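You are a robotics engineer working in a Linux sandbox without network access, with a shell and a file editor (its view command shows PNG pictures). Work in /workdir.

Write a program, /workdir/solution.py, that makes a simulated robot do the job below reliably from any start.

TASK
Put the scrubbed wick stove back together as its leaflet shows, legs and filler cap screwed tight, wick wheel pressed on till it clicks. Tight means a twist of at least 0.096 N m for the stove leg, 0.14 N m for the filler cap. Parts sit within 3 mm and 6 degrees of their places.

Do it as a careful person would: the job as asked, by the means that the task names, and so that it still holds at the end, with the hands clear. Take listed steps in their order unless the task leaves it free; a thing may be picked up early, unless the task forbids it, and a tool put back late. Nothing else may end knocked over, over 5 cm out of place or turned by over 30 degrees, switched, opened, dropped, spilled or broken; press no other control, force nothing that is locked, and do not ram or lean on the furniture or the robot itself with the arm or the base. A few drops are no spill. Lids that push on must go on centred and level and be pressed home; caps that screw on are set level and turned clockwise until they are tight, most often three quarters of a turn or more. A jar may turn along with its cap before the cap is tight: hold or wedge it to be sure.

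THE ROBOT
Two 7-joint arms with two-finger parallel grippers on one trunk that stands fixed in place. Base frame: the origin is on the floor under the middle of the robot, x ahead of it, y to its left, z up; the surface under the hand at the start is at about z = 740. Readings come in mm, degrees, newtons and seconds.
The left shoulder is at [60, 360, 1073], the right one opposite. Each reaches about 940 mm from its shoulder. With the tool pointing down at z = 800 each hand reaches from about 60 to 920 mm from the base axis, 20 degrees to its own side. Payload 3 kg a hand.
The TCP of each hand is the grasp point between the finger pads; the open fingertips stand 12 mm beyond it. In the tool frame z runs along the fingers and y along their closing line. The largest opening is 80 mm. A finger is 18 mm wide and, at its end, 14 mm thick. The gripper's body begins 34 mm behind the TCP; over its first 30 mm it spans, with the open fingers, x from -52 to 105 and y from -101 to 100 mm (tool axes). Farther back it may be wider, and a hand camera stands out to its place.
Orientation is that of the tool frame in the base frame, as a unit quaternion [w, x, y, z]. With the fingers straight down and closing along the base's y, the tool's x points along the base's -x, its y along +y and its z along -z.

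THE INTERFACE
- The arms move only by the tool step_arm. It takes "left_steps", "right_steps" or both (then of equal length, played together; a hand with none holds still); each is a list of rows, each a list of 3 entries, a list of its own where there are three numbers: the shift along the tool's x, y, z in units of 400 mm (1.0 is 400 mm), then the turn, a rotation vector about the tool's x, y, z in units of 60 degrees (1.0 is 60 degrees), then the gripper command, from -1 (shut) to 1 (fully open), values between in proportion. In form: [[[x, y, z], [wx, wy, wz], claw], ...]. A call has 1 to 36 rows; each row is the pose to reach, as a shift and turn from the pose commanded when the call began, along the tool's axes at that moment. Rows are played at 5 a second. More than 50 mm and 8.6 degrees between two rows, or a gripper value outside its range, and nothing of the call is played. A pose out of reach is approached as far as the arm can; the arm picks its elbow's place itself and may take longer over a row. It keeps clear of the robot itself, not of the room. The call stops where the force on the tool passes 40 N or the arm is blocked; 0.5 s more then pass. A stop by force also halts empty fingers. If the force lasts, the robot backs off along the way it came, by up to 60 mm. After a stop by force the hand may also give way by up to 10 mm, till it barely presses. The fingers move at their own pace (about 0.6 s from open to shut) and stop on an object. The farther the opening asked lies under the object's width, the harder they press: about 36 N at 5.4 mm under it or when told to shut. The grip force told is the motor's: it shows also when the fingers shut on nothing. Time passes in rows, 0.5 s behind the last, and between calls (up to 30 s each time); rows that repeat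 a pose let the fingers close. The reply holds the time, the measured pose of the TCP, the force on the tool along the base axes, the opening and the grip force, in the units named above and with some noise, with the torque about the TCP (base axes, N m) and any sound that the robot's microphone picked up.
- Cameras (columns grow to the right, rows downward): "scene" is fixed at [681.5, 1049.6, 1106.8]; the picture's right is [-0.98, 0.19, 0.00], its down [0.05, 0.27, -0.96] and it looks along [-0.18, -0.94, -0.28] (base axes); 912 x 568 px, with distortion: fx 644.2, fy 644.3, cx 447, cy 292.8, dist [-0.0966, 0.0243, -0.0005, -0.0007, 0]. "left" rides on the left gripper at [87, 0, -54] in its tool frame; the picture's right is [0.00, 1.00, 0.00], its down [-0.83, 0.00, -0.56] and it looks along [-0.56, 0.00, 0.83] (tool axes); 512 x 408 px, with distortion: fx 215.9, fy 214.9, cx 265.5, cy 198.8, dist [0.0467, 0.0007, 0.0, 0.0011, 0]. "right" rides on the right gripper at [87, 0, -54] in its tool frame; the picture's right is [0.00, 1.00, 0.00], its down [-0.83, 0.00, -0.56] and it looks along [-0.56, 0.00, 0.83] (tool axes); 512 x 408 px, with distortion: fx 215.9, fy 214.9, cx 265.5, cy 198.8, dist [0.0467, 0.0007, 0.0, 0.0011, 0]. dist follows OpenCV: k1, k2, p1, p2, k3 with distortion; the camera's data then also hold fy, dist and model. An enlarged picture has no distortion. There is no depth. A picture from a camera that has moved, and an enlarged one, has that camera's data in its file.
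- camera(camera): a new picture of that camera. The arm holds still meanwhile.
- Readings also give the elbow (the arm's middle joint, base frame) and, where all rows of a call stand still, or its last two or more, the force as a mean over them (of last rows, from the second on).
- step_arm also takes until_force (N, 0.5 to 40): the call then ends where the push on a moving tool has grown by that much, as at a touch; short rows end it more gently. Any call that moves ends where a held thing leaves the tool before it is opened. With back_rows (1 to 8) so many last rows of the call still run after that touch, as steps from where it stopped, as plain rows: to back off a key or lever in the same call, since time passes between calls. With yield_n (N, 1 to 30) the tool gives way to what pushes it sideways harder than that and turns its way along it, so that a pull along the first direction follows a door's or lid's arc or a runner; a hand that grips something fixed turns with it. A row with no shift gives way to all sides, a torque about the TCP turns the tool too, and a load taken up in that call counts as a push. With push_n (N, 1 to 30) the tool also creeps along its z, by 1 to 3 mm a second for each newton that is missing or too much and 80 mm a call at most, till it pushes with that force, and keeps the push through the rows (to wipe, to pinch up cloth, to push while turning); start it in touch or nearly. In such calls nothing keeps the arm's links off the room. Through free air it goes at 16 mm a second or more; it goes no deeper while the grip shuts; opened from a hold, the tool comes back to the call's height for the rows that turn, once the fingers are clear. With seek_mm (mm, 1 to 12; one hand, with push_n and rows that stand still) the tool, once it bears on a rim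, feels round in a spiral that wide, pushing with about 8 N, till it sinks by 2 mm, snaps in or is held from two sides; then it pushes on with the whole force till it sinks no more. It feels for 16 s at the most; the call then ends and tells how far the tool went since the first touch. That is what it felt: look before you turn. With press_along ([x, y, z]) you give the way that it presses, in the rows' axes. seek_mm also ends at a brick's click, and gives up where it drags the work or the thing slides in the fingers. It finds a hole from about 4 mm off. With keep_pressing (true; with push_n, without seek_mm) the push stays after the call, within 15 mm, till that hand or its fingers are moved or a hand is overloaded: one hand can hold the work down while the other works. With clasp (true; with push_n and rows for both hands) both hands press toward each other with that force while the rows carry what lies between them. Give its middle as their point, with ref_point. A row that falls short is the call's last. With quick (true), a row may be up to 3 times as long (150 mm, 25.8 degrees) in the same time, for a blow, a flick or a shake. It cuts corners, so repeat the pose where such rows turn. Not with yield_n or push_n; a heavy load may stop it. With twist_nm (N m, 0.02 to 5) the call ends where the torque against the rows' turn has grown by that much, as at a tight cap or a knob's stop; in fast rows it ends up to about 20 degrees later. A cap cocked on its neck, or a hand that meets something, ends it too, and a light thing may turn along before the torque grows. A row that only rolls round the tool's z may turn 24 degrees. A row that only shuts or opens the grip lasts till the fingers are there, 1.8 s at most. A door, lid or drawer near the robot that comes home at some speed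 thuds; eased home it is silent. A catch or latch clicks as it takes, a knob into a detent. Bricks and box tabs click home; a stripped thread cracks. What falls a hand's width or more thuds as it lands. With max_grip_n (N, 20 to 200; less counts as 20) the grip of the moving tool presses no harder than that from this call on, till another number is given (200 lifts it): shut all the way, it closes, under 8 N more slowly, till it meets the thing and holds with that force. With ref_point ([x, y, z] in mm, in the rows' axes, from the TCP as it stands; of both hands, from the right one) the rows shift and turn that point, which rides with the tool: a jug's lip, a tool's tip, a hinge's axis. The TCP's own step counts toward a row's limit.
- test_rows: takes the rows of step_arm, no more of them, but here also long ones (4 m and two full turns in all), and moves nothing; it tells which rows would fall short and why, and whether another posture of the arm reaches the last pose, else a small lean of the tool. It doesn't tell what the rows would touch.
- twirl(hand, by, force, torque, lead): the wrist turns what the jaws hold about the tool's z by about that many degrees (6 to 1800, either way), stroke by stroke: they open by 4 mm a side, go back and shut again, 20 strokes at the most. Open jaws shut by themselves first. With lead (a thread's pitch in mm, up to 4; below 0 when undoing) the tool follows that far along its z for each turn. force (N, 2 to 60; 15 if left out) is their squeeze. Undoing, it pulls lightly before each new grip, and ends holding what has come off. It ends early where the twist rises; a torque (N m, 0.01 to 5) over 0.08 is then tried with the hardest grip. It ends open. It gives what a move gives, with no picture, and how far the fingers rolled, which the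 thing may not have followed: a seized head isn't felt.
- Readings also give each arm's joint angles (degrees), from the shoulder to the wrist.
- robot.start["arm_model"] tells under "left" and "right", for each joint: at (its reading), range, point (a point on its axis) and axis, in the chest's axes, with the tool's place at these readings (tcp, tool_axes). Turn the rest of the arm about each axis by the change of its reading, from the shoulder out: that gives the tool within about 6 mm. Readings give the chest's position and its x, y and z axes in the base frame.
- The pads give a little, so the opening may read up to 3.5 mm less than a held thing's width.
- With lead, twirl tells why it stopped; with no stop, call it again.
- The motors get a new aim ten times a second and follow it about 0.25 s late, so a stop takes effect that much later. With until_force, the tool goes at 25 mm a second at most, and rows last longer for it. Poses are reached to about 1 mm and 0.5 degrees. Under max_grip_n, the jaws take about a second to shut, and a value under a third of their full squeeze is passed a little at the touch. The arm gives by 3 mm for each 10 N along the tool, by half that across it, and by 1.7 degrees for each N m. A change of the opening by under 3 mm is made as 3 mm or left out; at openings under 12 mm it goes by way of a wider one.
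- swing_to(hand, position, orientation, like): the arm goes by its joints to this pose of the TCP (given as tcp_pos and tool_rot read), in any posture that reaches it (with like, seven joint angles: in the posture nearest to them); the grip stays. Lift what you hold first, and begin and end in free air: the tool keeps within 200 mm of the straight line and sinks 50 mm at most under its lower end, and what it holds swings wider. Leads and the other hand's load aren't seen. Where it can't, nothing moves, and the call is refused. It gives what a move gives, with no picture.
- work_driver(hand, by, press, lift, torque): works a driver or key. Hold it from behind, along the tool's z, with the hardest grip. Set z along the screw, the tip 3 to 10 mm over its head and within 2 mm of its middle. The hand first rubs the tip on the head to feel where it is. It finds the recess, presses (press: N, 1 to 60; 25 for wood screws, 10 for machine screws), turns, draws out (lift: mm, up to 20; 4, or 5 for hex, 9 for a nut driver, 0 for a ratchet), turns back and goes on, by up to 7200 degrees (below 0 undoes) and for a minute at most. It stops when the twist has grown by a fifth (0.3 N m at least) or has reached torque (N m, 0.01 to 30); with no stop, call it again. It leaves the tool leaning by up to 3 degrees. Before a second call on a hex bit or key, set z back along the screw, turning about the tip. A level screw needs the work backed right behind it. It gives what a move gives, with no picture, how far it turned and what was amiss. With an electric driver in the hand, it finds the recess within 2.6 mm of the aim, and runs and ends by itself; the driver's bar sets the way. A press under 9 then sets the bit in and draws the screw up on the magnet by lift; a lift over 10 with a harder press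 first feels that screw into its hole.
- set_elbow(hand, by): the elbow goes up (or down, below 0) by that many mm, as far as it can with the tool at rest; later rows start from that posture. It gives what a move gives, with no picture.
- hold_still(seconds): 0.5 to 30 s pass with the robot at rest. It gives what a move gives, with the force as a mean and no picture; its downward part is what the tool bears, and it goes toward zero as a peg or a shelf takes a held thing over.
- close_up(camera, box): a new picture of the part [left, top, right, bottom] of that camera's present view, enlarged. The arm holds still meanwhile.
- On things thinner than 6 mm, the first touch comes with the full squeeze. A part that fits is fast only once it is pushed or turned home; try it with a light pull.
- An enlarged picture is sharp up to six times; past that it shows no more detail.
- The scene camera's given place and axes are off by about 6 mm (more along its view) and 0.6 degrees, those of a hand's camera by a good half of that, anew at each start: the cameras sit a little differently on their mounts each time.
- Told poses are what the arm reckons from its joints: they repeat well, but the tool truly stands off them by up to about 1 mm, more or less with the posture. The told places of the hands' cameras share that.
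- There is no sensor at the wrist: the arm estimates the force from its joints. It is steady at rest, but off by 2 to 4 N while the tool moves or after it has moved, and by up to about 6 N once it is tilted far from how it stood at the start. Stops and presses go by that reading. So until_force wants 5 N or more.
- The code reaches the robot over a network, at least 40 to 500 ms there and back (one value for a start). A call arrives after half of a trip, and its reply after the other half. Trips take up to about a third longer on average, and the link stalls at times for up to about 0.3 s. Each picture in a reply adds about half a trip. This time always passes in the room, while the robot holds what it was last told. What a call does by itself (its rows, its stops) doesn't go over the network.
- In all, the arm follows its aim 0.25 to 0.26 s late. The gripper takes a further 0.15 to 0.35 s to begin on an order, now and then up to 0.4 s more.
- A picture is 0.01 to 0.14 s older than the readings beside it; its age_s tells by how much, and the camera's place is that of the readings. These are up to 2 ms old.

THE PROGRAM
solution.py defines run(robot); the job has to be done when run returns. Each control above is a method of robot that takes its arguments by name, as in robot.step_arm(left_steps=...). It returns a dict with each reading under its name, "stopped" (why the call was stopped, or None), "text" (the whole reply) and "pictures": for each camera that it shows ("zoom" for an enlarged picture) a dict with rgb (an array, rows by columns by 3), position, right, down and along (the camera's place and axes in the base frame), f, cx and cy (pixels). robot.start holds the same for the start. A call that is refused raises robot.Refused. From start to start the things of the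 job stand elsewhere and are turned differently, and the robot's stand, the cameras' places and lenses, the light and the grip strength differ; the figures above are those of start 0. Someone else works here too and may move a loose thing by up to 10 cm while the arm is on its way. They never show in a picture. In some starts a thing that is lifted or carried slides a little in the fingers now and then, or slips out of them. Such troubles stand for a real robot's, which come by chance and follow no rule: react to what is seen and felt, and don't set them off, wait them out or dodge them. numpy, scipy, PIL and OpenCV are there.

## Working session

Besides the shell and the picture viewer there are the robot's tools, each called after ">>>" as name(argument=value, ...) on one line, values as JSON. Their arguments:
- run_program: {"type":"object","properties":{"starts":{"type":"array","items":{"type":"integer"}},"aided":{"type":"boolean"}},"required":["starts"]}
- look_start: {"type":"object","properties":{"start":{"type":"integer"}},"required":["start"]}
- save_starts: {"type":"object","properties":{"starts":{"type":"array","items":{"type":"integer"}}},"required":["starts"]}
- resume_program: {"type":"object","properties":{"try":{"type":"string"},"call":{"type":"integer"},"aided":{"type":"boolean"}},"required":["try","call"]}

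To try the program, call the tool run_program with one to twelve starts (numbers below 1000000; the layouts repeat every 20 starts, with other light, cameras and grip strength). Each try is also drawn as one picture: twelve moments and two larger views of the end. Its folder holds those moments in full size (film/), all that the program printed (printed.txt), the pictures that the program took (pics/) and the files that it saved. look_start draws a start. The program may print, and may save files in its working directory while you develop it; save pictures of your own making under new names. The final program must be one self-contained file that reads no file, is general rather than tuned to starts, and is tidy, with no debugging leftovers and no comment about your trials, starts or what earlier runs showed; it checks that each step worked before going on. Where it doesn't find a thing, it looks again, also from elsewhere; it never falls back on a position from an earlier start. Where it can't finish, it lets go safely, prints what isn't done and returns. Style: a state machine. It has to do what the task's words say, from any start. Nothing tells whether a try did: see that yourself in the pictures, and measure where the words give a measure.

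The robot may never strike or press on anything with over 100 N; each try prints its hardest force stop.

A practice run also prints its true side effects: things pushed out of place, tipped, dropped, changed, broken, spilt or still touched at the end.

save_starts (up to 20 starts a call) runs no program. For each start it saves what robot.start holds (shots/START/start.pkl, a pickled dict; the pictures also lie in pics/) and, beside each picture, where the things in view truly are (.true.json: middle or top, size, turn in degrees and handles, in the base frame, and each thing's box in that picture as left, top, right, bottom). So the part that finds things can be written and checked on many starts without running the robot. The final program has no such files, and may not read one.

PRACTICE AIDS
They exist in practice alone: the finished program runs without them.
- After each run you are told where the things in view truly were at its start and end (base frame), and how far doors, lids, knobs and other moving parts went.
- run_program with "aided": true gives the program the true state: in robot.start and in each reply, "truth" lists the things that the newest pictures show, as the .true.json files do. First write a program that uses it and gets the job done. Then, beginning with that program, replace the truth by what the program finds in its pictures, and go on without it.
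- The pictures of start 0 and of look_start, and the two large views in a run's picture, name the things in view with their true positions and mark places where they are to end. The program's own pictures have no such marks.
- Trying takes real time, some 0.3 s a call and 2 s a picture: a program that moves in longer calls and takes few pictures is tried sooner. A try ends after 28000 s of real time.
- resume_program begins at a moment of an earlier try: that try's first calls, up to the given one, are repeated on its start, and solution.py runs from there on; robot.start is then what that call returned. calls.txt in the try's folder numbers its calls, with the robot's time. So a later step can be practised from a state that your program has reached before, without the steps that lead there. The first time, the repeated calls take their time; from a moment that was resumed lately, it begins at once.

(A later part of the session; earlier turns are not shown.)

```bash
cd /workdir; cat dev/lg.sh; cat dev/lib.py; cat dev/debug.py; W=200 dev/lg.sh 019_start109 100 128
```

```text
#!/bin/bash
# lg.sh run from to
grep -v "^\[.*CHOOSE\|^\[.*RELEASE\|until_force': 18\|^\[.* PLAN" /workdir/runs/$1/log.txt | sed 's/step_arm //; s/until_force/uf/; s/stopped in row/row/; s/ (\(left\|right\) hand)//' | awk -v a=${2:-0} -v b=${3:-999} '/^\[/{n=substr($1,2)+0} n>=a&&n<=b' | cut -c1-${W:-200}
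import glob,pickle,json,sys,time
from PIL import Image
for f in sorted(glob.glob('/workdir/src/*.py')): exec(compile(open(f).read(),f,'exec'))
np.set_printoptions(precision=2,suppress=True,linewidth=170)
def mkview(d): return View(d,d['tool'],d['mount'],d['opening'],d.get('white',np.ones(3,np.float32)))
def load(s):
    D=pickle.load(open(f'/workdir/dev/sv/{s}.pkl','rb'))
    D={k:[mkview(d) for d in x] if isinstance(x,list) else x for k,x in D.items()}
    for side in('left','right'):
        w=white_of(D['survey'+side])
        for v in D['survey'+side]+D['cal'+side]: v.white=w
    return D
def truth(s): return json.load(open(f'/workdir/shots/{s%20}/pics/000_scene.true.json'))['things']
def grid(ims,cols,out='/tmp/m.png',sc=1):
    ims=[cv2.resize(np.ascontiguousarray(i),None,fx=sc,fy=sc,interpolation=cv2.INTER_AREA if sc<1 else cv2.INTER_CUBIC) for i in ims]
    h=max(i.shape[0] for i in ims); w=max(i.shape[1] for i in ims)
    W=np.zeros((h*((len(ims)+cols-1)//cols),w*min(cols,len(ims)),3),np.uint8)
    for k,i in enumerate(ims):
        if i.ndim==2: i=np.dstack([i]*3)
        W[(k//cols)*h:(k//cols)*h+i.shape[0],(k%cols)*w:(k%cols)*w+i.shape[1]]=i
    Image.fromarray(W).save(out)
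def overlay(v,items,im=None):
    im=v.rgb.copy() if im is None else im
    for shape,T in items:
        for u in v.outline(shape,T)[1]: cv2.circle(im,(int(u[0]*8),int(u[1]*8)),5,(255,0,255),-1,cv2.LINE_AA,3)
    return im
import os
class Run:
    def __init__(s,name):
        s.meta,s.snaps=pickle.load(open(f'/workdir/runs/{name}/meta.pkl','rb'))
        s.files=sorted(glob.glob(f'/workdir/runs/{name}/pics/*zoom.png'),key=lambda f:int(os.path.basename(f).split('_')[0]))
        s.files=s.files[-len(s.meta):] if len(s.files)>=len(s.meta) else s.files
    def views(s,state):
        return [mkview(dict(m,rgb=np.array(Image.open(f).convert('RGB')))) for m,f in zip(s.meta,s.files) if m['state']==state]
    def snap(s,i):
        d=pickle.loads(s.snaps[i][2]); K={k.name:k for k in [TANK,*STOCK]}
        if 'things' in d:
            b=Bench.__new__(Bench); b.things=[Thing(K[n],*r) for n,*r in d['things']]; b.tank=b.things[0]; b.level,b.mat=d['bench']; b.lay_out()
            d['b']=b; d['th']=b.things[d['thing']] if d['thing'] is not None else None
        return d


import pickle, time, base64, traceback, zlib
np.set_printoptions(precision=2, suppress=True, linewidth=200)
SKIP = []; LIMIT = 3
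ALL = open('all.txt', 'w'); T0 = time.time()
LOG = open('log.txt', 'w'); META = []; SNAPS = []; RESUME = None
KINDS = {k.name: k for k in [TANK, *STOCK]}
def log(*a): print(*a, file=LOG, flush=True)
class Proxy:
    def __init__(s, robot): s.r, s.n, s.start, s.Refused, s.t = robot, 0, robot.start, robot.Refused, 0
    def __getattr__(s, name):
        def call(**k):
            s.n += 1
            try: r = getattr(s.r, name)(**k)
            except s.Refused as e: log(f'    #{s.n} {name} REFUSED {e}'); raise
            s.t = r.get('t', s.t)
            opts = {a: np.round(b, 2).tolist() if not isinstance(b, str) else b for a, b in k.items() if 'steps' not in a}
            if name not in ('test_rows', 'close_up'):
                side = k.get('hand') or ('left' if 'left_steps' in k else 'right')
                print(s.n, name, side, len(k.get(side + '_steps', [])), opts, 't', s.t, 'real %.0f' % (time.time() - T0), *[r[side + x] for x in ('_tcp_pos', '_contact_force', '_moment', '_gripper_width', '_joint angles')], r['stopped'], file=ALL, flush=True)
            if name == 'test_rows':
                if 'fall short' in r['text']: log(f'    #{s.n} test_rows', r['text'][:150].replace('\n', ' '))
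            elif name != 'close_up':
                side = k.get('hand') or ('left' if 'left_steps' in k else 'right')
                extra = ' | '.join(l for l in r['text'].split('\n') if not l.startswith(('left', 'right', 't:', 'chest')))
                if r['stopped'] or extra.strip() or name != 'step_arm' or 'push_n' in k or k.get('until_force', 12) != 12:
                    log(f"    #{s.n} {name} {opts} p{r[side+'_tcp_pos']} F{r[side+'_contact_force']} w{r[side+'_gripper_width']} {extra.replace('the force on the tool changed by as much as was asked','touch').split('; the commanded')[0][:260]}")
            return r
        return call
def snap(A):
    d = dict(arms=[(a.mount, a.white, a.calibrated, a.claw, a.sounds, a.chain.__dict__, {k: (v if k != 'rgb' else v.shape) for k, v in a.lens.items()}) for a in A.arms], arm=A.arms.index(A.arm),
             todo=[(s.kind.name, list(s.spots)) for s in A.todo], simple={k: getattr(A, k) for k in ('tank', 'holding', 'surveys', 'troubles', 'attempts')})
    if A.bench:
        d['things'] = [(t.kind.name, t.pose, t.likeness, t.seated, t.tries) for t in A.bench.things]
        d['bench'] = (A.bench.level, A.bench.mat); d['thing'] = A.bench.things.index(A.thing) if A.thing in A.bench.things else None
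    if A.move: d['move'] = dict(A.move.__dict__, arm=A.arms.index(A.move.arm))
    return pickle.dumps(d)
def restore(robot, blob):
    d = pickle.loads(blob); A = Assembly.__new__(Assembly); A.robot = robot; A.arms = []
    for side, (mount, white, cal, claw, sounds, chain, lens) in zip(('left', 'right'), d['arms']):
        c = Chain.__new__(Chain); c.__dict__.update(chain); keep = Chain.__init__
        Chain.__init__ = lambda s, *a: s.__dict__.update(chain)
        robot.start.setdefault('pictures', {})[side] = dict(lens, rgb=np.zeros(lens['rgb']))
        a = Arm(robot, side); Chain.__init__ = keep
        a.mount, a.white, a.calibrated, a.claw, a.sounds = mount, white, cal, claw, sounds; A.arms.append(a)
    A.arm = A.arms[d['arm']]; A.__dict__.update(d['simple']); A.bench = A.site = A.thing = A.move = A.blocked = None
    A.todo = [replace(next(s for s in LEAFLET if s.kind.name == n), spots=sp) for n, sp in d['todo']]
    if 'things' in d:
        b = A.bench = Bench.__new__(Bench); b.things = [Thing(KINDS[n], *r) for n, *r in d['things']]; b.tank = b.things[0]
        b.level, b.mat = d['bench']; b.lay_out()
        A.thing = b.things[d['thing']] if d['thing'] is not None else None; A.site = Site(b, A.thing)
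    if 'move' in d: A.move = Plan(**dict(d['move'], arm=A.arms[d['move']['arm']]))
    return A
def run(robot):
    P = Proxy(robot); first = State.CALIBRATE
    if RESUME: P.n, first = RESUME[0], State[RESUME[1]]
    A = restore(P, zlib.decompress(base64.b64decode(RESUME[2]))) if RESUME else Assembly(P)
    A.todo = [s for s in A.todo if s.kind.name not in SKIP]
    shoot = Arm.shoot
    def shoot2(s, box):
        v = shoot(s, box); META.append(dict(call=P.n, state=len(SNAPS) - 1, f=v.focal, cx=v.centre[0], cy=v.centre[1], tool=v.tool, mount=v.mount, opening=v.opening, white=v.white, side=s.side)); return v
    Arm.shoot = shoot2
    G = globals(); mih, ts = measure_in_hand, Bench.track_stove
    def mih2(view, kind, held, grasp):
        r = mih(view, kind, held, grasp)
        if r is not None: log(f'    #{P.n} in hand: shift', (r - held)[:3, 3], 'turn', turn_of(r @ inverse(held)), 'support %.2f' % support([view], kind.shape, view.tool @ r))
        return r
    def ts2(s, views, screens, *k):
        b = s.tank.pose; r = ts(s, views, screens, *k)
        log('    stove', r, (s.tank.pose - b)[:2, 3], 'yaw %.2f' % heading(s.tank.pose[:3, 0]), 'support %.2f' % support(views, Stove(s.tank, s.things), s.tank.pose, screens, 1.0)); return r
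    G['measure_in_hand'], Bench.track_stove = mih2, ts2
    pr = print
    def wrap_state(name):
        f = getattr(A, name)
        def g():
            SNAPS.append((P.n, name.upper(), snap(A))); t0 = time.time()
            pickle.dump((META, SNAPS), open('meta.pkl', 'wb'))
            log(f'[{len(SNAPS)-1}] #{P.n} t{P.t:.0f} r{time.time()-T0:.0f} {name.upper()}', A.thing.kind.name if A.thing and name not in ('choose', 'survey') else '')
            before = A.thing.pose.copy() if A.thing else None
            if A.troubles > LIMIT and name in ('survey', 'plan'): return State.FINISH
            try: r = f()
            except (Trouble, P.Refused) as e: log('  !!!!', e); raise
            except Exception: log(traceback.format_exc()); raise
            finally: pickle.dump((META, SNAPS), open('meta.pkl', 'wb'))
            th, m = A.thing, A.move
            if name == 'calibrate': log('    tank', A.tank[:3, 3], heading(A.tank[:3, 0]))
            if name == 'survey': log('   ', '; '.join(f'{t.kind.name[-7:]} {t.middle.round().astype(int).tolist()} {t.tilt:.0f} l{t.likeness:.2f}' for t in A.bench.things if not t.seated and t.kind is not SOCKET), f'{time.time()-t0:.0f}s')
            if name == 'locate': log('    at', th.middle, 'by', th.middle - apply(before, th.shape.middle), f'tilt {th.tilt:.1f} like {th.likeness:.2f} {time.time()-t0:.0f}s')
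            if name == 'plan' and m: log(f'    {m.arm.side} cost {m.cost:.1f} yaw {yaw_of(m.grasp):.0f}>{yaw_of(m.release):.0f} lean {lean_of(m.grasp):.0f}>{lean_of(m.release):.0f} home {m.homeward} -> {r.name}')
            if name == 'pick': log('    last look', (th.pose - before)[:3, 3], 'width', A.arm.opening, 'joints', A.arm.joints.round())
            if name in ('seat', 'fasten'): log(f'    left {A.height_left():.1f} side', (A.arm.tool @ m.held - m.target)[:2, 3], 'F', A.arm.force)
            if name == 'verify':
                O = A.bench.others(th); T = fit(A.views, th.shape, th.pose, (3, 3, 3, 0, 0, 0), 3, screens=O)
                rel = inverse(A.bench.tank.pose) @ T; log('    sits', rel[:3, 3], f'tilt {th.tilt:.1f} support {support(A.views, th.shape, T, O, .8):.2f}', r.name)
            return r
        setattr(A, name, g)
    for s in State:
        if s is not State.DONE: wrap_state(s.name.lower())
    t0 = time.time(); A.run(first); log('END', P.t, round(time.time() - t0))
[100] #425 t948 r2051 VERIFY wick trough
    stove True [ 0.2 -0.1] yaw 0.63 support 0.93
    sits [-0.18 -0.08 71.43] tilt 0.0 support 0.96 CHOOSE
    #431 set_elbow {'hand': 'right', 'by': 9.13} p[451.0, -425.2, 1279.3] F[-0.9, 0.0, -0.4] w60.1 
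[102] #431 t964 r2070 LOCATE leg
    #435 set_elbow {'hand': 'left', 'by': 8.84} p[664.3, 64.0, 968.1] F[1.7, 0.5, 0.2] w79.7 
    at [661.88  45.92 823.41] by [-0.04 -0.37 -0.  ] tilt 0.0 like 0.57 10s
    left cost 2.3 yaw -11>-9 lean 0>0 home True -> PICK
[104] #437 t974 r2081 PICK leg
    last look [-0.27  0.55 -0.  ] width 17.7 joints [31. 34. -4. 96.  2. 51. 16.]
[105] #445 t989 r2100 CARRY leg
    #448 in hand: shift [-0.22 -0.64  0.63] turn [-0.06 -0.05 -0.  ] support 0.91
    stove True [-0.28 -0.01] yaw 0.97 support 0.92
[106] #448 t996 r2109 SEAT leg
    #451 in hand: shift [-0.04  0.08  0.18] turn [-0.11  0.11 -0.  ] support 0.93
    stove True [ 0.12 -0.05] yaw 1.05 support 0.91
    #453 {'uf': 7} p[594.5, -5.0, 932.6] F[-0.1, 1.1, 1.9] w17.7 row 7: touch
    left -3.0 side [ 0.09 -0.36] F [-0.1  1.1  1.9]
[107] #453 t1003 r2122 FASTEN leg
    #454 twirl {'hand': 'left', 'by': 1440, 'force': 15, 'torque': 0.14, 'lead': 1} p[594.0, -4.6, 929.2] F[0.0, 1.9, -0.7] w28.5 fingers rolled: 1140.0 | strokes: 7
    #455 twirl {'hand': 'left', 'by': 1440, 'force': 15, 'torque': 0.14, 'lead': 1} p[593.7, -5.0, 928.1] F[-0.5, -0.4, 0.2] w28.5 fingers rolled: 286.0 | strokes: 4 | stopped: the twist at the wrist 
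    left -7.5 side [0.12 0.07] F [-0.5 -0.4  0.2]
[109] #456 t1102 r2436 VERIFY leg
    stove True [ 1.09 -0.92] yaw 0.92 support 0.88
    sits [90.71  1.43 55.44] tilt 0.0 support 0.82 PLAN
    left cost 2.3 yaw -24>-19 lean 0>0 home True -> PICK
[111] #461 t1109 r2445 PICK leg
    #468 twirl {'hand': 'left', 'by': -1440, 'force': 15, 'torque': 0.28, 'lead': -1} p[594.3, -5.3, 934.7] F[0.1, 0.4, 1.1] w28.5 fingers rolled: -990.0 | strokes: 7
    #469 twirl {'hand': 'left', 'by': -1440, 'force': 15, 'torque': 0.28, 'lead': -1} p[594.1, -4.9, 936.4] F[1.6, -0.3, 0.0] w29.1 fingers rolled: -616.0 | strokes: 6 | stopped: the twist at the wris
    #470 twirl {'hand': 'left', 'by': -1440, 'force': 15, 'torque': 0.28, 'lead': -1} p[594.8, -5.4, 936.9] F[1.3, -0.7, -0.1] w28.2 fingers rolled: -162.0 | strokes: 4 | stopped: the twist at the wri
  !!!! the leg does not come off
[112] #470 t1288 r2998 RECOVER leg
    #472 {'uf': 25} p[595.2, -5.5, 997.1] F[-1.4, 0.2, -0.5] w34.1 
[113] #472 t1293 r3002 SURVEY 
    stove True [0.05 0.88] yaw 0.58 support 0.85
    p plate [692, 368, 756] 0 l0.90; jacket [703, -151, 799] 0 l0.81; t stand [695, -427, 770] 0 l0.68;  sleeve [709, 143, 785] 0 l0.79;  sleeve [688, -35, 785] 0 l0.57; preader [404, -335, 763] 0 l0.
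[115] #504 t1376 r3159 LOCATE leg
    at [594.73  -4.88 879.62] by [0.24 0.6  0.61] tilt 0.0 like 0.51 9s
    left cost 2.3 yaw -14>-19 lean 0>0 home True -> PICK
[117] #509 t1383 r3169 PICK leg
    #516 twirl {'hand': 'left', 'by': -1440, 'force': 15, 'torque': 0.28, 'lead': -1} p[594.3, -3.9, 936.6] F[1.8, -0.7, 1.5] w29.1 fingers rolled: -800.0 | strokes: 5
    #517 twirl {'hand': 'left', 'by': -1440, 'force': 15, 'torque': 0.28, 'lead': -1} p[605.6, -1.1, 946.7] F[2.2, -0.6, 1.4] w17.1 fingers rolled: -250.0 | strokes: 4 | stopped: it has come off its t
    last look [-0.18 -0.42 -0.  ] width 17.1 joints [  91.   86. -100.   94.   84.   99.  119.]
[118] #519 t1504 r3596 CARRY leg
  !!!! the left arm fell short
[119] #520 t1506 r3598 RECOVER leg
[120] #520 t1506 r3598 CARRY leg
    #522 set_elbow {'hand': 'left', 'by': 203.24} p[594.5, -5.4, 1046.0] F[1.1, 0.1, 0.0] w17.1 
    #524 in hand: shift [-3.3  -0.05  9.1 ] turn [-0.2  -0.99  0.  ] support 0.86
[121] #524 t1518 r3616 SEAT leg
    #527 in hand: shift [-0.05  0.01  0.32] turn [-0.03  0.28  0.  ] support 0.88
    #529 {'uf': 7} p[593.1, -3.8, 940.9] F[-0.4, 0.3, -0.5] w17.1 
    left -0.4 side [0.16 0.9 ] F [-0.4  0.3 -0.5]
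[123] #531 t1528 r3642 LOCATE leg
  !!!! the leg is not where it was
[124] #535 t1534 r3650 RECOVER leg
    #537 {'uf': 25} p[603.2, 11.5, 1084.6] F[0.5, -0.7, 1.1] w79.7 
[125] #537 t1540 r3654 SURVEY 
    #541 set_elbow {'hand': 'left', 'by': 7.81} p[499.7, 269.5, 1082.9] F[0.3, -1.8, 0.6] w79.7 
    #554 set_elbow {'hand': 'left', 'by': 10.47} p[449.7, 414.3, 1281.9] F[0.2, -0.3, 1.1] w79.7 
    #555 swing_to {'hand': 'left', 'position': [449.7, 414.3, 1281.9], 'orientation': [-0.0, -0.0, 1.0, 0.0], 'like': [-7.68, -27.72, -0.03, 115.37, -0.38, 92.52, -7.51]} p[449.8, 414.5, 1281.3] F[0.5
    stove True [9.66 5.62] yaw 3.43 support 0.85
    #589 set_elbow {'hand': 'right', 'by': 7.12} p[451.2, -425.1, 1279.8] F[-2.1, -0.5, -0.9] w80.0 
    stove True [ 0.02 -0.02] yaw 3.38 support 0.84
    p plate [692, 368, 756] 0 l0.91; jacket [703, -151, 799] 0 l0.81; t stand [696, -427, 765] 7 l0.82;  sleeve [709, 143, 785] 0 l0.83;  sleeve [688, -36, 784] 0 l0.57; preader [403, -335, 763] 0 l0.
[127] #603 t1669 r3961 LOCATE leg
    at [595.48  -3.82 875.22] by [ 0.06  0.54 -0.25] tilt 0.0 like 0.67 31s
    left cost 2.3 yaw -22>-17 lean 0>0 home True -> PICK
```

```bash
cd /workdir; awk '$1>=449 && $1<=531' runs/019_start109/all.txt | grep -v "^4[789]\|^50[0-3]" | cut -c1-330; sed -n '/#468 twirl/,/#470/p' runs/019_start109/log.txt | cut -c1-600; W=220 dev/lg.sh 019_start109 127 150; cat runs/019_start109/printed.txt
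```

```text
449 step_arm left 2 {'until_force': 12} t 997.2 real 2111 [594.5, -5.4, 966.4] [0.4, -0.8, -0.8] [0.15, -0.19, 0.11] 17.7 [37.6, 23.2, -3.6, 102.6, 1.5, 54.5, 24.2] None
450 step_arm left 6 {'until_force': 12} t 999.1 real 2113 [594.3, -4.8, 944.6] [-0.8, 0.1, -0.4] [-0.09, -0.05, 0.17] 17.7 [37.6, 25.0, -3.6, 103.2, 1.2, 52.4, 24.4] None
452 step_arm left 2 {'until_force': 12} t 1000.4 real 2115 [593.5, -5.0, 942.3] [-0.4, -1.1, -0.7] [0.01, 0.03, 0.3] 17.7 [37.6, 24.9, -3.5, 103.8, 1.6, 51.6, 24.6] None
453 step_arm left 7 {'until_force': 7} t 1002.6 real 2122 [594.5, -5.0, 932.6] [-0.1, 1.1, 1.9] [-0.34, -0.1, 0.13] 17.7 [37.3, 25.8, -3.3, 103.9, 1.7, 50.6, 24.0] stopped in row 7 (left hand): the force on the tool changed by as much as was asked; the commanded pose now lies on the row's line, as far along as the tool got
454 twirl left 0 {'hand': 'left', 'by': 1440, 'force': 15, 'torque': 0.14, 'lead': 1} t 1065.6 real 2330 [594.0, -4.6, 929.2] [0.0, 1.9, -0.7] [-0.23, 0.01, 0.14] 28.5 [-5.6, 34.7, 45.5, 103.5, -30.5, 54.2, -196.4] None
455 twirl left 0 {'hand': 'left', 'by': 1440, 'force': 15, 'torque': 0.14, 'lead': 1} t 1100.2 real 2434 [593.7, -5.0, 928.1] [-0.5, -0.4, 0.2] [0.0, -0.12, 0.15] 28.5 [11.0, 28.4, 26.0, 104.3, -16.1, 50.6, -82.4] the twist at the wrist rose to the torque asked for
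456 step_arm left 8 {'until_force': 12} t 1102.4 real 2436 [593.4, -5.2, 958.3] [-0.6, -0.3, -0.2] [-0.09, -0.06, -0.22] 28.5 [10.4, 25.9, 26.9, 103.4, -14.5, 53.8, -83.3] None
457 step_arm left 4 {} t 1103.9 real 2437 [607.9, 7.4, 1019.7] [2.7, -0.6, 0.1] [0.09, 0.21, 0.22] 28.5 [15.8, 22.6, 23.0, 97.4, -22.9, 64.7, -72.3] None
459 step_arm left 23 {} t 1109.4 real 2443 [575.0, -5.3, 1019.9] [1.2, 2.3, 1.3] [-0.23, -0.05, 0.14] 28.5 [23.9, 21.7, 10.2, 95.8, 6.1, 70.6, 51.3] None
462 step_arm left 9 {} t 1112.9 real 2447 [596.0, -4.7, 979.2] [1.4, -0.2, -0.3] [-0.04, 0.03, 0.36] 28.5 [22.4, 22.8, 13.3, 102.0, -6.3, 55.8, 14.5] None
464 step_arm left 3 {'until_force': 12} t 1114.4 real 2449 [594.7, -4.8, 971.3] [0.5, 0.4, 0.6] [-0.04, -0.04, 0.44] 28.5 [22.4, 23.2, 13.3, 102.6, -6.4, 54.9, 14.3] None
465 step_arm left 9 {'until_force': 12} t 1116.8 real 2451 [594.5, -5.9, 931.6] [0.6, -1.6, 1.6] [0.08, -0.08, 0.27] 28.5 [22.7, 26.4, 12.9, 104.0, -6.9, 50.3, 14.9] None
466 step_arm left 2 {'until_force': 12} t 1117.9 real 2452 [594.8, -4.1, 931.5] [1.0, -0.5, 0.7] [-0.07, -0.05, 0.07] 28.5 [22.5, 26.3, 12.9, 104.2, -6.9, 50.2, 14.8] None
467 step_arm left 4 {} t 1119.8 real 2459 [594.6, -4.6, 931.6] [0.3, -2.4, 1.2] [-0.13, 0.04, 0.09] 18.0 [22.7, 26.2, 12.8, 104.5, -7.3, 49.8, 15.1] None
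468 twirl left 0 {'hand': 'left', 'by': -1440, 'force': 15, 'torque': 0.28, 'lead': -1} t 1194.4 real 2725 [594.3, -5.3, 934.7] [0.1, 0.4, 1.1] [-0.2, -0.18, 0.07] 28.5 [36.9, 25.9, -2.7, 103.2, 0.8, 51.7, 100.6] None
469 twirl left 0 {'hand': 'left', 'by': -1440, 'force': 15, 'torque': 0.28, 'lead': -1} t 1260.6 real 2924 [594.1, -4.9, 936.4] [1.6, -0.3, 0.0] [0.03, 0.15, -0.02] 29.1 [22.9, 26.4, 12.8, 103.0, -7.3, 52.4, 6.6] the twist at the wrist rose to the torque asked for
504 step_arm right 16 {} t 1375.5 real 3159 [451.0, -424.8, 1279.8] [-1.1, 0.9, -0.9] [-0.12, -0.19, -0.17] 80.0 [0.9, -27.8, -7.4, 115.5, -3.6, 92.1, -5.9] None
505 step_arm left 15 {} t 1379.5 real 3163 [535.4, -0.8, 1012.6] [0.3, -0.6, 1.0] [-0.03, 0.05, 0.1] 80.0 [23.4, 10.0, 15.0, 116.1, -7.1, 50.3, 42.3] None
507 step_arm left 14 {} t 1383.2 real 3167 [597.2, 12.0, 1023.4] [2.2, -0.8, 1.5] [-0.01, -0.06, 0.04] 80.0 [18.3, 24.8, 20.5, 91.7, -17.4, 74.9, -36.3] None
510 step_arm left 12 {} t 1387.7 real 3172 [594.3, -4.9, 980.0] [1.6, -0.4, 0.6] [-0.01, 0.05, 0.39] 27.9 [22.2, 22.8, 13.6, 101.7, -6.2, 56.5, 24.0] None
512 step_arm left 3 {'until_force': 12} t 1389.2 real 3174 [594.5, -4.8, 972.7] [2.3, -1.1, -0.5] [0.14, 0.14, 0.26] 27.9 [22.2, 22.9, 13.5, 102.9, -6.5, 54.5, 24.1] None
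513 step_arm left 10 {'until_force': 12} t 1391.8 real 3176 [594.5, -5.9, 932.6] [-1.0, -0.3, 0.3] [-0.06, -0.06, 0.5] 27.9 [22.4, 26.4, 13.1, 104.0, -7.1, 50.4, 24.4] None
514 step_arm left 2 {'until_force': 12} t 1392.8 real 3177 [594.2, -4.7, 932.9] [-0.1, -0.3, 1.1] [0.06, -0.05, 0.31] 27.9 [22.7, 26.2, 12.9, 104.1, -7.8, 50.5, 24.5] None
515 step_arm left 4 {} t 1394.7 real 3184 [594.4, -4.8, 931.8] [-0.7, -0.6, 1.4] [0.12, -0.11, 0.35] 17.7 [22.7, 26.3, 12.9, 104.1, -7.8, 50.5, 24.6] None
516 twirl left 0 {'hand': 'left', 'by': -1440, 'force': 15, 'torque': 0.28, 'lead': -1} t 1464.3 real 3452 [594.3, -3.9, 936.6] [1.8, -0.7, 1.5] [-0.01, 0.15, 0.34] 29.1 [35.3, 25.2, -1.2, 104.2, 1.1, 50.5, 97.4] None
517 twirl left 0 {'hand': 'left', 'by': -1440, 'force': 15, 'torque': 0.28, 'lead': -1} t 1501.0 real 3591 [605.6, -1.1, 946.7] [2.2, -0.6, 1.4] [0.08, 0.19, 0.12] 17.1 [91.9, 84.8, -95.8, 95.6, 83.5, 95.3, 118.8] it has come off its thread and is still held
518 step_arm left 4 {} t 1502.5 real 3593 [605.5, -1.2, 946.6] [2.2, -0.7, 1.4] [0.08, 0.19, 0.12] 17.1 [91.9, 84.8, -95.8, 95.6, 83.5, 95.3, 118.8] None
519 step_arm left 7 {'until_force': 18} t 1504.5 real 3596 [605.6, -0.9, 972.1] [1.8, 0.7, -0.7] [-0.27, 0.07, -0.09] 17.1 [91.1, 85.8, -99.6, 94.5, 84.3, 99.3, 118.8] None
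520 step_arm left 25 {} t 1505.8 real 3598 [605.1, -0.7, 1028.2] [0.0, -0.3, -0.9] [-0.14, -0.14, -0.05] 17.1 [86.4, 92.1, -112.2, 91.0, 91.1, 112.2, 119.0] None
521 step_arm left 22 {} t 1510.8 real 3605 [594.3, -5.1, 1046.3] [0.8, 1.6, 0.7] [-0.08, 0.02, 0.04] 17.1 [91.6, 79.7, -103.9, 92.0, 78.7, 103.1, -18.0] None
522 set_elbow left 0 {'hand': 'left', 'by': 203.24} t 1513.6 real 3609 [594.5, -5.4, 1046.0] [1.1, 0.1, 0.0] [0.05, -0.06, -0.06] 17.1 [56.5, 20.0, -25.2, 97.5, 9.0, 64.4, 14.0] None
523 step_arm left 18 {'until_force': 12} t 1517.8 real 3615 [594.3, -5.1, 965.9] [-0.1, -1.3, -1.2] [-0.01, -0.06, 0.32] 17.1 [55.1, 24.8, -23.2, 102.7, 11.3, 54.7, 12.5] None
525 step_arm left 3 {'until_force': 12} t 1519.4 real 3618 [593.2, -4.3, 975.9] [0.2, -0.9, 0.4] [0.04, -0.15, -0.18] 17.1 [54.7, 24.5, -23.1, 101.2, 11.3, 57.9, 12.3] None
526 step_arm left 6 {'until_force': 12} t 1521.3 real 3621 [593.3, -4.8, 951.2] [-1.4, -1.1, 1.1] [-0.08, -0.22, 0.17] 17.1 [54.3, 26.1, -22.4, 102.8, 12.1, 54.1, 11.9] None
528 step_arm left 2 {'until_force': 12} t 1522.6 real 3623 [593.3, -4.8, 951.1] [-1.2, -1.1, 1.3] [-0.09, -0.2, 0.18] 17.1 [54.3, 26.1, -22.4, 102.8, 12.1, 54.1, 11.9] None
529 step_arm left 5 {'until_force': 7} t 1524.2 real 3625 [593.1, -3.8, 940.9] [-0.4, 0.3, -0.5] [-0.03, -0.16, 0.32] 17.1 [54.0, 26.8, -22.0, 103.4, 12.4, 52.9, 11.7] None
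530 step_arm left 4 {} t 1525.9 real 3631 [593.1, -3.8, 941.0] [-0.4, 0.4, 0.0] [-0.03, -0.17, 0.32] 30.1 [54.1, 26.8, -22.1, 103.4, 12.4, 52.9, 11.7] None
531 step_arm left 8 {'until_force': 12} t 1528.1 real 3642 [592.9, -3.3, 970.9] [0.2, -2.8, -1.3] [0.18, -0.16, -0.17] 30.1 [54.2, 24.4, -22.4, 102.2, 11.0, 56.3, 12.5] None
    #468 twirl {'hand': 'left', 'by': -1440, 'force': 15, 'torque': 0.28, 'lead': -1} p[594.3, -5.3, 934.7] F[0.1, 0.4, 1.1] w28.5 fingers rolled: -990.0 | strokes: 7
    #469 twirl {'hand': 'left', 'by': -1440, 'force': 15, 'torque': 0.28, 'lead': -1} p[594.1, -4.9, 936.4] F[1.6, -0.3, 0.0] w29.1 fingers rolled: -616.0 | strokes: 6 | stopped: the twist at the wrist rose to the torque asked for
    #470 twirl {'hand': 'left', 'by': -1440, 'force': 15, 'torque': 0.28, 'lead': -1} p[594.8, -5.4, 936.9] F[1.3, -0.7, -0.1] w28.2 fingers rolled: -162.0 | strokes: 4 | stopped: the twist at the wrist rose to the torque asked for
[127] #603 t1669 r3961 LOCATE leg
    at [595.48  -3.82 875.22] by [ 0.06  0.54 -0.25] tilt 0.0 like 0.67 31s
    left cost 2.3 yaw -22>-17 lean 0>0 home True -> PICK
[129] #608 t1704 r3994 PICK leg
    last look [-0.32 -0.18 -0.  ] width 17.7 joints [ 18.  25.  18. 103. -10.  53.  19.]
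[130] #615 t1717 r4014 CARRY leg
    #618 in hand: shift [-0.21 -1.09  0.36] turn [-0.01  0.06  0.  ] support 0.92
    stove True [-0.5   0.13] yaw 3.42 support 0.89
[131] #618 t1724 r4024 SEAT leg
    #621 in hand: shift [0.04 0.33 0.11] turn [-0.23  0.11  0.  ] support 0.86
    stove True [ 0.36 -0.06] yaw 3.38 support 0.91
    #623 {'uf': 7} p[603.5, 4.3, 932.2] F[-1.1, -2.7, 1.8] w17.7 row 7: touch
    left -3.2 side [-0.4  -0.44] F [-1.1 -2.7  1.8]
[132] #623 t1730 r4041 FASTEN leg
    #624 twirl {'hand': 'left', 'by': 1440, 'force': 15, 'torque': 0.14, 'lead': 1} p[604.0, 5.1, 928.9] F[0.2, -0.3, 0.5] w28.5 fingers rolled: 1130.0 | strokes: 7
    #625 twirl {'hand': 'left', 'by': 1440, 'force': 15, 'torque': 0.14, 'lead': 1} p[604.2, 4.9, 928.4] F[0.8, 2.4, 1.3] w28.5 fingers rolled: 286.0 | strokes: 4 | stopped: the twist at the wrist rose to the torque aske
    left -6.9 side [1.36 1.3 ] F [0.8 2.4 1.3]
[134] #626 t1830 r4362 VERIFY leg
    #628 set_elbow {'hand': 'left', 'by': 9.55} p[620.9, 11.7, 1019.6] F[0.9, 0.6, -0.4] w28.5 
    stove True [ 0.65 -0.19] yaw 3.66 support 0.94
    sits [89.25 -0.   52.66] tilt 0.0 support 0.95 CHOOSE
[136] #631 t1838 r4372 LOCATE leg
    at [445.29 300.34 823.41] by [0.06 0.35 0.62] tilt 0.0 like 0.82 11s
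    left cost 3.9 yaw -34>-36 lean 0>0 home True -> PICK
[138] #636 t1848 r4384 PICK leg
    last look [-0.69  0.06 -0.  ] width 18.0 joints [  9.  -8.  -0. 158.  -1.  31. -24.]
[139] #644 t1864 r4407 CARRY leg
    #647 in hand: shift [-0.47 -0.42  0.64] turn [ 0.06 -0.    0.  ] support 0.87
    stove True [-0.48  0.34] yaw 3.62 support 0.82
[140] #647 t1873 r4421 SEAT leg
    #650 in hand: shift [-0.12  0.15  0.23] turn [-0.06  0.14  0.  ] support 0.93
    stove True [0.32 0.3 ] yaw 3.65 support 0.81
    #652 {'uf': 7} p[474.2, -81.1, 932.6] F[-0.6, 1.8, -0.3] w18.0 row 6: touch
    left -3.0 side [ 0.18 -0.6 ] F [-0.6  1.8 -0.3]
[141] #652 t1880 r4434 FASTEN leg
    #653 twirl {'hand': 'left', 'by': 1440, 'force': 15, 'torque': 0.14, 'lead': 1} p[473.7, -81.3, 928.8] F[-1.5, -0.1, 1.1] w28.8 fingers rolled: 1130.0 | strokes: 7
    #654 twirl {'hand': 'left', 'by': 1440, 'force': 15, 'torque': 0.14, 'lead': 1} p[473.2, -81.6, 928.2] F[0.5, 0.6, 0.5] w29.4 fingers rolled: 286.0 | strokes: 4 | stopped: the twist at the wrist rose to the torque as
    left -7.4 side [-4.05 -0.81] F [0.5 0.6 0.5]
[143] #655 t1980 r4752 VERIFY leg
    #657 set_elbow {'hand': 'left', 'by': 8.81} p[492.5, -80.4, 1019.2] F[0.6, 0.5, 0.9] w29.4 
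    stove True [-0.97 -0.17] yaw 3.37 support 0.81
    sits [-45.48 -78.22  52.68] tilt 0.0 support 0.94 CHOOSE
[145] #660 t1989 r4762 LOCATE leg
    #662 set_elbow {'hand': 'left', 'by': 7.61} p[432.6, 360.5, 967.9] F[-0.4, -0.6, 0.0] w80.0 
    at [445.25 350.43 823.41] by [0.3  0.35 0.42] tilt 0.0 like 0.80 11s
    left cost 4.2 yaw -63>-67 lean 0>0 home True -> PICK
[147] #667 t2000 r4775 PICK leg
    last look [-0.62  0.06 -0.  ] width 18.0 joints [ 14.  -9. -14. 159.  -4.  30. -58.]
[148] #675 t2014 r4792 CARRY leg
    #678 in hand: shift [-0.44  0.06  0.39] turn [ 0.07 -0.12  0.  ] support 0.91
    stove True [ 0.27 -0.22] yaw 3.50 support 0.87
[149] #678 t2022 r4802 SEAT leg
    #681 in hand: shift [-0.01  0.01  0.12] turn [-0.01  0.11  0.  ] support 0.95
    stove True [ 0.16 -0.22] yaw 3.52 support 0.87
    #683 {'uf': 7} p[464.3, 73.8, 932.7] F[-1.0, 1.7, -1.5] w18.0 row 7: touch
    left -2.9 side [-0.77 -0.58] F [-1.   1.7 -1.5]
[150] #683 t2029 r4814 FASTEN leg
    #684 twirl {'hand': 'left', 'by': 1440, 'force': 15, 'torque': 0.14, 'lead': 1} p[464.3, 74.2, 930.4] F[-0.9, 1.5, 1.0] w28.8 fingers rolled: 1060.0 | strokes: 7
    #685 twirl {'hand': 'left', 'by': 1440, 'force': 15, 'torque': 0.14, 'lead': 1} p[464.1, 74.1, 930.2] F[-1.7, 0.1, -2.1] w29.4 fingers rolled: 364.0 | strokes: 5 | stopped: the twist at the wrist rose to the torque a
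    left -5.4 side [-0.06 -0.28] F [-1.7  0.1 -2.1]
pick: the filler cap has moved
the leg is 3.1 mm and 0 degrees off
pick: the leg does not come off
carry: the left arm fell short
locate: the leg is not where it was
```

```bash
cd /workdir; cat /tmp/p11.py; grep -h -B3 "sits" runs/019_start*/log.txt | grep -A3 "VERIFY leg" | grep sits
```

```text
exec(open('/workdir/dev/lib.py').read())
ims=[]
for a in sys.argv[1:]:
    run,i=a.split(':'); i=int(i); R=Run(run); d=R.snap(i+1); th=d['th']
    for v in R.views(i)[:2]:
        c=v.project(th.middle).astype(int); w=int(v.pixels_per_mm(th.middle)*max(th.shape.radius,th.shape.height/2)*2)
        def crop(im): return cv2.resize(im[max(c[1]-w,0):c[1]+w,max(c[0]-w,0):c[0]+w],(400,400),interpolation=cv2.INTER_CUBIC)
        g=((v.rgb/255.)**.55*255).astype(np.uint8)
        ims+=[crop(g),crop(overlay(v,[(th.shape,th.pose)],g.copy()))]
grid(ims,4,sc=.85)
    sits [-45.53 -77.42  52.75] tilt 0.0 support 0.94 CHOOSE
    sits [89.53  0.22 52.79] tilt 0.0 support 0.90 CHOOSE
    sits [-45.34  78.46  52.81] tilt 0.0 support 0.98 CHOOSE
    sits [-45.43  78.46  52.59] tilt 0.0 support 0.93 CHOOSE
    sits [-45.35 -77.36  52.63] tilt 0.0 support 0.95 CHOOSE
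    sits [89.75  0.85 52.92] tilt 0.0 support 0.93 CHOOSE
    sits [90.07 -0.13 52.5 ] tilt 0.0 support 0.91 CHOOSE
    sits [-44.63 -78.03  52.7 ] tilt 0.0 support 0.95 CHOOSE
    sits [-44.93  77.9   52.82] tilt 0.0 support 0.97 CHOOSE
    sits [90.71  1.43 55.44] tilt 0.0 support 0.82 PLAN
    sits [89.25 -0.   52.66] tilt 0.0 support 0.95 CHOOSE
    sits [-45.48 -78.22  52.68] tilt 0.0 support 0.94 CHOOSE
    sits [-45.56  77.53  52.29] tilt 0.0 support 0.97 CHOOSE
    sits [90.42 -0.25 52.95] tilt 0.0 support 0.85 CHOOSE
    sits [-45.28 -77.78  52.59] tilt 0.0 support 0.96 CHOOSE
    sits [-44.59  77.98  52.71] tilt 0.0 support 0.96 CHOOSE
    sits [90.62 -0.13 52.57] tilt 0.0 support 0.87 CHOOSE
    sits [-45.29 -77.17  52.6 ] tilt 0.0 support 0.93 CHOOSE
    sits [-44.89  78.48  52.88] tilt 0.0 support 0.94 CHOOSE
    sits [89.64  0.17 52.59] tilt 0.0 support 0.93 CHOOSE
    sits [-44.91  78.45  53.  ] tilt 0.0 support 0.97 CHOOSE
    sits [-45.55 -77.24  52.95] tilt 0.0 support 0.92 CHOOSE
    sits [89.86  0.23 52.98] tilt 0.0 support 0.96 CHOOSE
    sits [-45.16 -77.86  52.8 ] tilt 0.0 support 0.95 CHOOSE
    sits [-45.05  78.08  52.76] tilt 0.0 support 0.98 CHOOSE
    sits [89.45 -0.01 52.58] tilt 0.0 support 0.94 CHOOSE
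    sits [-45.53  77.72  52.97] tilt 0.0 support 0.99 CHOOSE
    sits [-44.92 -77.82  52.6 ] tilt 0.0 support 0.92 CHOOSE
    sits [90.07 -0.48 52.19] tilt 0.0 support 0.91 CHOOSE
    sits [-44.62  77.94  52.74] tilt 0.0 support 0.94 CHOOSE
```

```bash
cd /workdir; python /tmp/p11.py 019_start109:109 019_start109:134; for r in runs/019_start* runs/018_start*; do echo $r $(grep -A3 "FASTEN" $r/log.txt | grep -o "FASTEN [a-z]*\|rolled: [-0-9]*" | sed 's/rolled: //; s/FASTEN wick//; s/FASTEN /| /' | tr '\n' ' '); done
```

```text
runs/019_start102 | filler 711 | leg 1130 286 | leg 1110 312 | leg 1070 352
runs/019_start104 | filler 718 | leg 1120 312 | leg 1120 312 | leg 1110 312
runs/019_start106 | filler 724 | leg 1110 312 | leg 1130 286 | leg 1130 292
runs/019_start109 | filler 689 | leg 1140 286 | leg 1130 286 | leg 1130 286 | leg 1060 364
runs/019_start110 | filler 709 | leg 1140 286 | leg 1100 332 | leg 1050 364
runs/019_start112 | filler 699 | leg 1120 312 | leg 1130 286 | leg 1100 302
runs/019_start115 | filler 694 | leg 1140 286 | leg 990 440 | leg 1110 312
runs/019_start119 | filler 720 | leg 1010 415 | leg 1100 312 | leg 1080 312
runs/019_start123 | filler 696 | leg 1010 414 | leg 1090 311 | leg 1070 312
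runs/019_start128 | filler 705 | leg 1130 286 | leg 1110 312 | leg 1110 312
runs/018_start100 | filler 699 | leg 1120 302 | leg 1100 332 | leg 1060 322
runs/018_start101 | filler 689 | leg 1130 287 | leg 1120 313 | leg 1030 390
runs/018_start103 | filler 701
runs/018_start105 | filler 699 | leg 1120 286 | leg 1060 342 | leg 1120 286
runs/018_start107 | filler 699 | leg 1130 287 | leg 1120 312 | leg 1070 352
runs/018_start108 | filler 694
```

View /tmp/m.png

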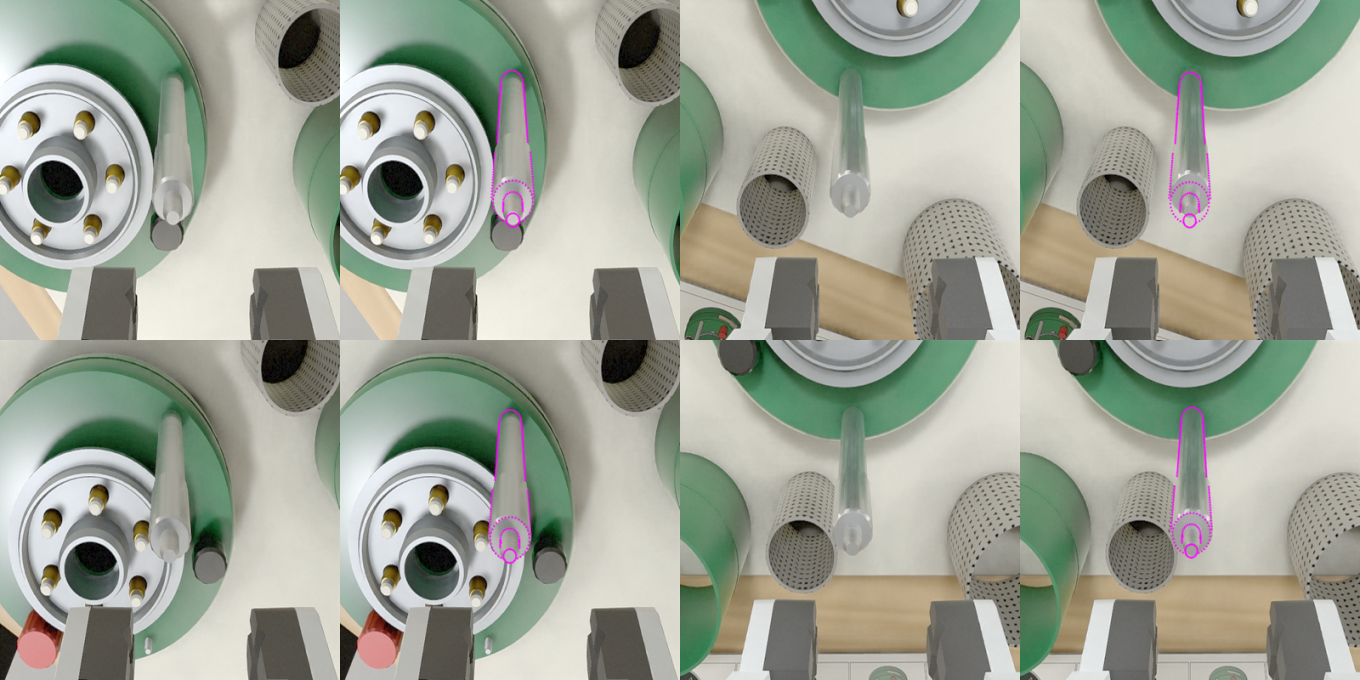

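```bash
cd /workdir; W=260 dev/lg.sh 019_start115 156 170; grep -h "left the tool\|leaves\|left the" runs/01[4-9]_start*/log.txt | cut -c1-60 | wc -l; for r in runs/01[4-9]_start*; do awk -v r=$r '/^\[/{s=$0} /!!!!.*(left the|no longer|slip|leaves)/{print r, s, $0}' $r/log.txt | cut -c1-190; done
```

```text
[156] #629 t1635 r3440 VERIFY flame spreader
    stove True [-0.02 -0.39] yaw 0.32 support 0.77
    sits [ -0.05   0.59 139.3 ] tilt 0.0 support 0.92 CHOOSE
[158] #633 t1640 r3448 LOCATE top plate
    at [665.85 318.71 757.28] by [-0.21 -0.14  1.18] tilt 0.0 like 0.94 14s
    left cost 2.6 yaw -15>-70 lean 0>0 home True -> PICK
[160] #639 t1652 r3465 PICK top plate
    last look [-0.38 -0.35  0.  ] width 46.5 joints [ -9.  38.   6. 108.  -6.  34. -15.]
[161] #647 t1672 r3489 CARRY top plate
    #648 {} p[595.9, 145.8, 986.8] F[1.1, 0.8, 0.3] w11.4 row 17: the held thing left the tool
  !!!! row 17: the held thing left the tool; the commanded pose is now the measured one
[162] #648 t1676 r3498 RECOVER top plate
    #650 {'uf': 25} p[595.5, 145.8, 1047.0] F[0.7, 1.9, -2.1] w17.1 
[163] #650 t1681 r3511 SURVEY 
    #669 set_elbow {'hand': 'right', 'by': 8.03} p[437.4, -226.5, 1089.2] F[0.2, 0.3, -0.4] w80.1 
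    #672 set_elbow {'hand': 'right', 'by': 7.05} p[417.4, -396.1, 1089.4] F[0.2, -0.5, 0.2] w80.1 
    stove True [0.73 0.24] yaw 0.15 support 0.74
    #699 set_elbow {'hand': 'right', 'by': 7.8} p[450.6, -475.1, 1280.3] F[0.3, -2.0, -0.2] w80.1 
    stove True [ 0.1  -0.02] yaw 0.12 support 0.71
    t stand [668, -444, 764] 7 l0.79 225s
  !!!! no top plate is to be seen
[165] #713 t1801 r3736 RECOVER top plate
[166] #714 t1833 r3760 SURVEY 
    #731 set_elbow {'hand': 'right', 'by': 8.74} p[433.2, -156.9, 1088.8] F[-0.3, -0.7, 0.2] w80.1 
    #736 set_elbow {'hand': 'right', 'by': 7.78} p[433.4, -495.9, 1088.6] F[-0.5, 0.4, 0.3] w80.1 
    stove True [-0.05 -0.3 ] yaw 0.14 support 0.73
    stove True [-0.02  0.13] yaw 0.09 support 0.72
    t stand [668, -444, 763] 7 l0.81 232s
  !!!! no top plate is to be seen
[168] #778 t1958 r3992 RECOVER top plate
[169] #779 t1989 r4019 SURVEY 
    #787 set_elbow {'hand': 'left', 'by': 7.82} p[448.5, 401.2, 1086.9] F[0.0, 0.3, 0.3] w79.5 
    stove True [-0.15  0.14] yaw 0.09 support 0.68
    stove True [ 0.06 -0.13] yaw 0.17 support 0.68
    t stand [668, -444, 764] 7 l0.80 227s
  !!!! no top plate is to be seen
16
runs/017_start8 [57] #285 t876 r1568 CARRY jacket   !!!! stopped in row 5 (right hand): the held thing left the tool; the commanded pose is now the measured one
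runs/018_start101 [157] #653 t1867 r2736 CARRY pot stand   !!!! stopped in row 15 (right hand): the held thing left the tool; the commanded pose is now the measured one
runs/018_start101 [164] #701 t1985 r2849 CARRY pot stand   !!!! stopped in row 4 (right hand): the held thing left the tool; the commanded pose is now the measured one
runs/018_start101 [171] #752 t2107 r2966 CARRY pot stand   !!!! stopped in row 7 (right hand): the held thing left the tool; the commanded pose is now the measured one
runs/018_start107 [159] #625 t1748 r2755 PICK pot stand   !!!! stopped in row 6 (right hand): the held thing left the tool; the commanded pose is now the measured one
runs/019_start112 [134] #537 t1382 r3192 CARRY wide sleeve   !!!! stopped in row 5 (left hand): the held thing left the tool; the commanded pose is now the measured one
runs/019_start115 [161] #647 t1672 r3489 CARRY top plate   !!!! stopped in row 17 (left hand): the held thing left the tool; the commanded pose is now the measured one
runs/019_start123 [110] #500 t1125 r2329 PICK wick holder   !!!! stopped in row 1 (right hand): the held thing left the tool; the commanded pose is now the measured oneawk: fatal: cannot open file `runs/014_start21/log.txt' for reading: No such file or directory
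awk: fatal: cannot open file `runs/014_start23/log.txt' for reading: No such file or directory
awk: fatal: cannot open file `runs/014_start25/log.txt' for reading: No such file or directory
awk: fatal: cannot open file `runs/014_start27/log.txt' for reading: No such file or directory
awk: fatal: cannot open file `runs/014_start28/log.txt' for reading: No such file or directory
awk: fatal: cannot open file `runs/014_start30/log.txt' for reading: No such file or directory
awk: fatal: cannot open file `runs/014_start32/log.txt' for reading: No such file or directory
awk: fatal: cannot open file `runs/014_start35/log.txt' for reading: No such file or directory
awk: fatal: cannot open file `runs/014_start39/log.txt' for reading: No such file or directory
```

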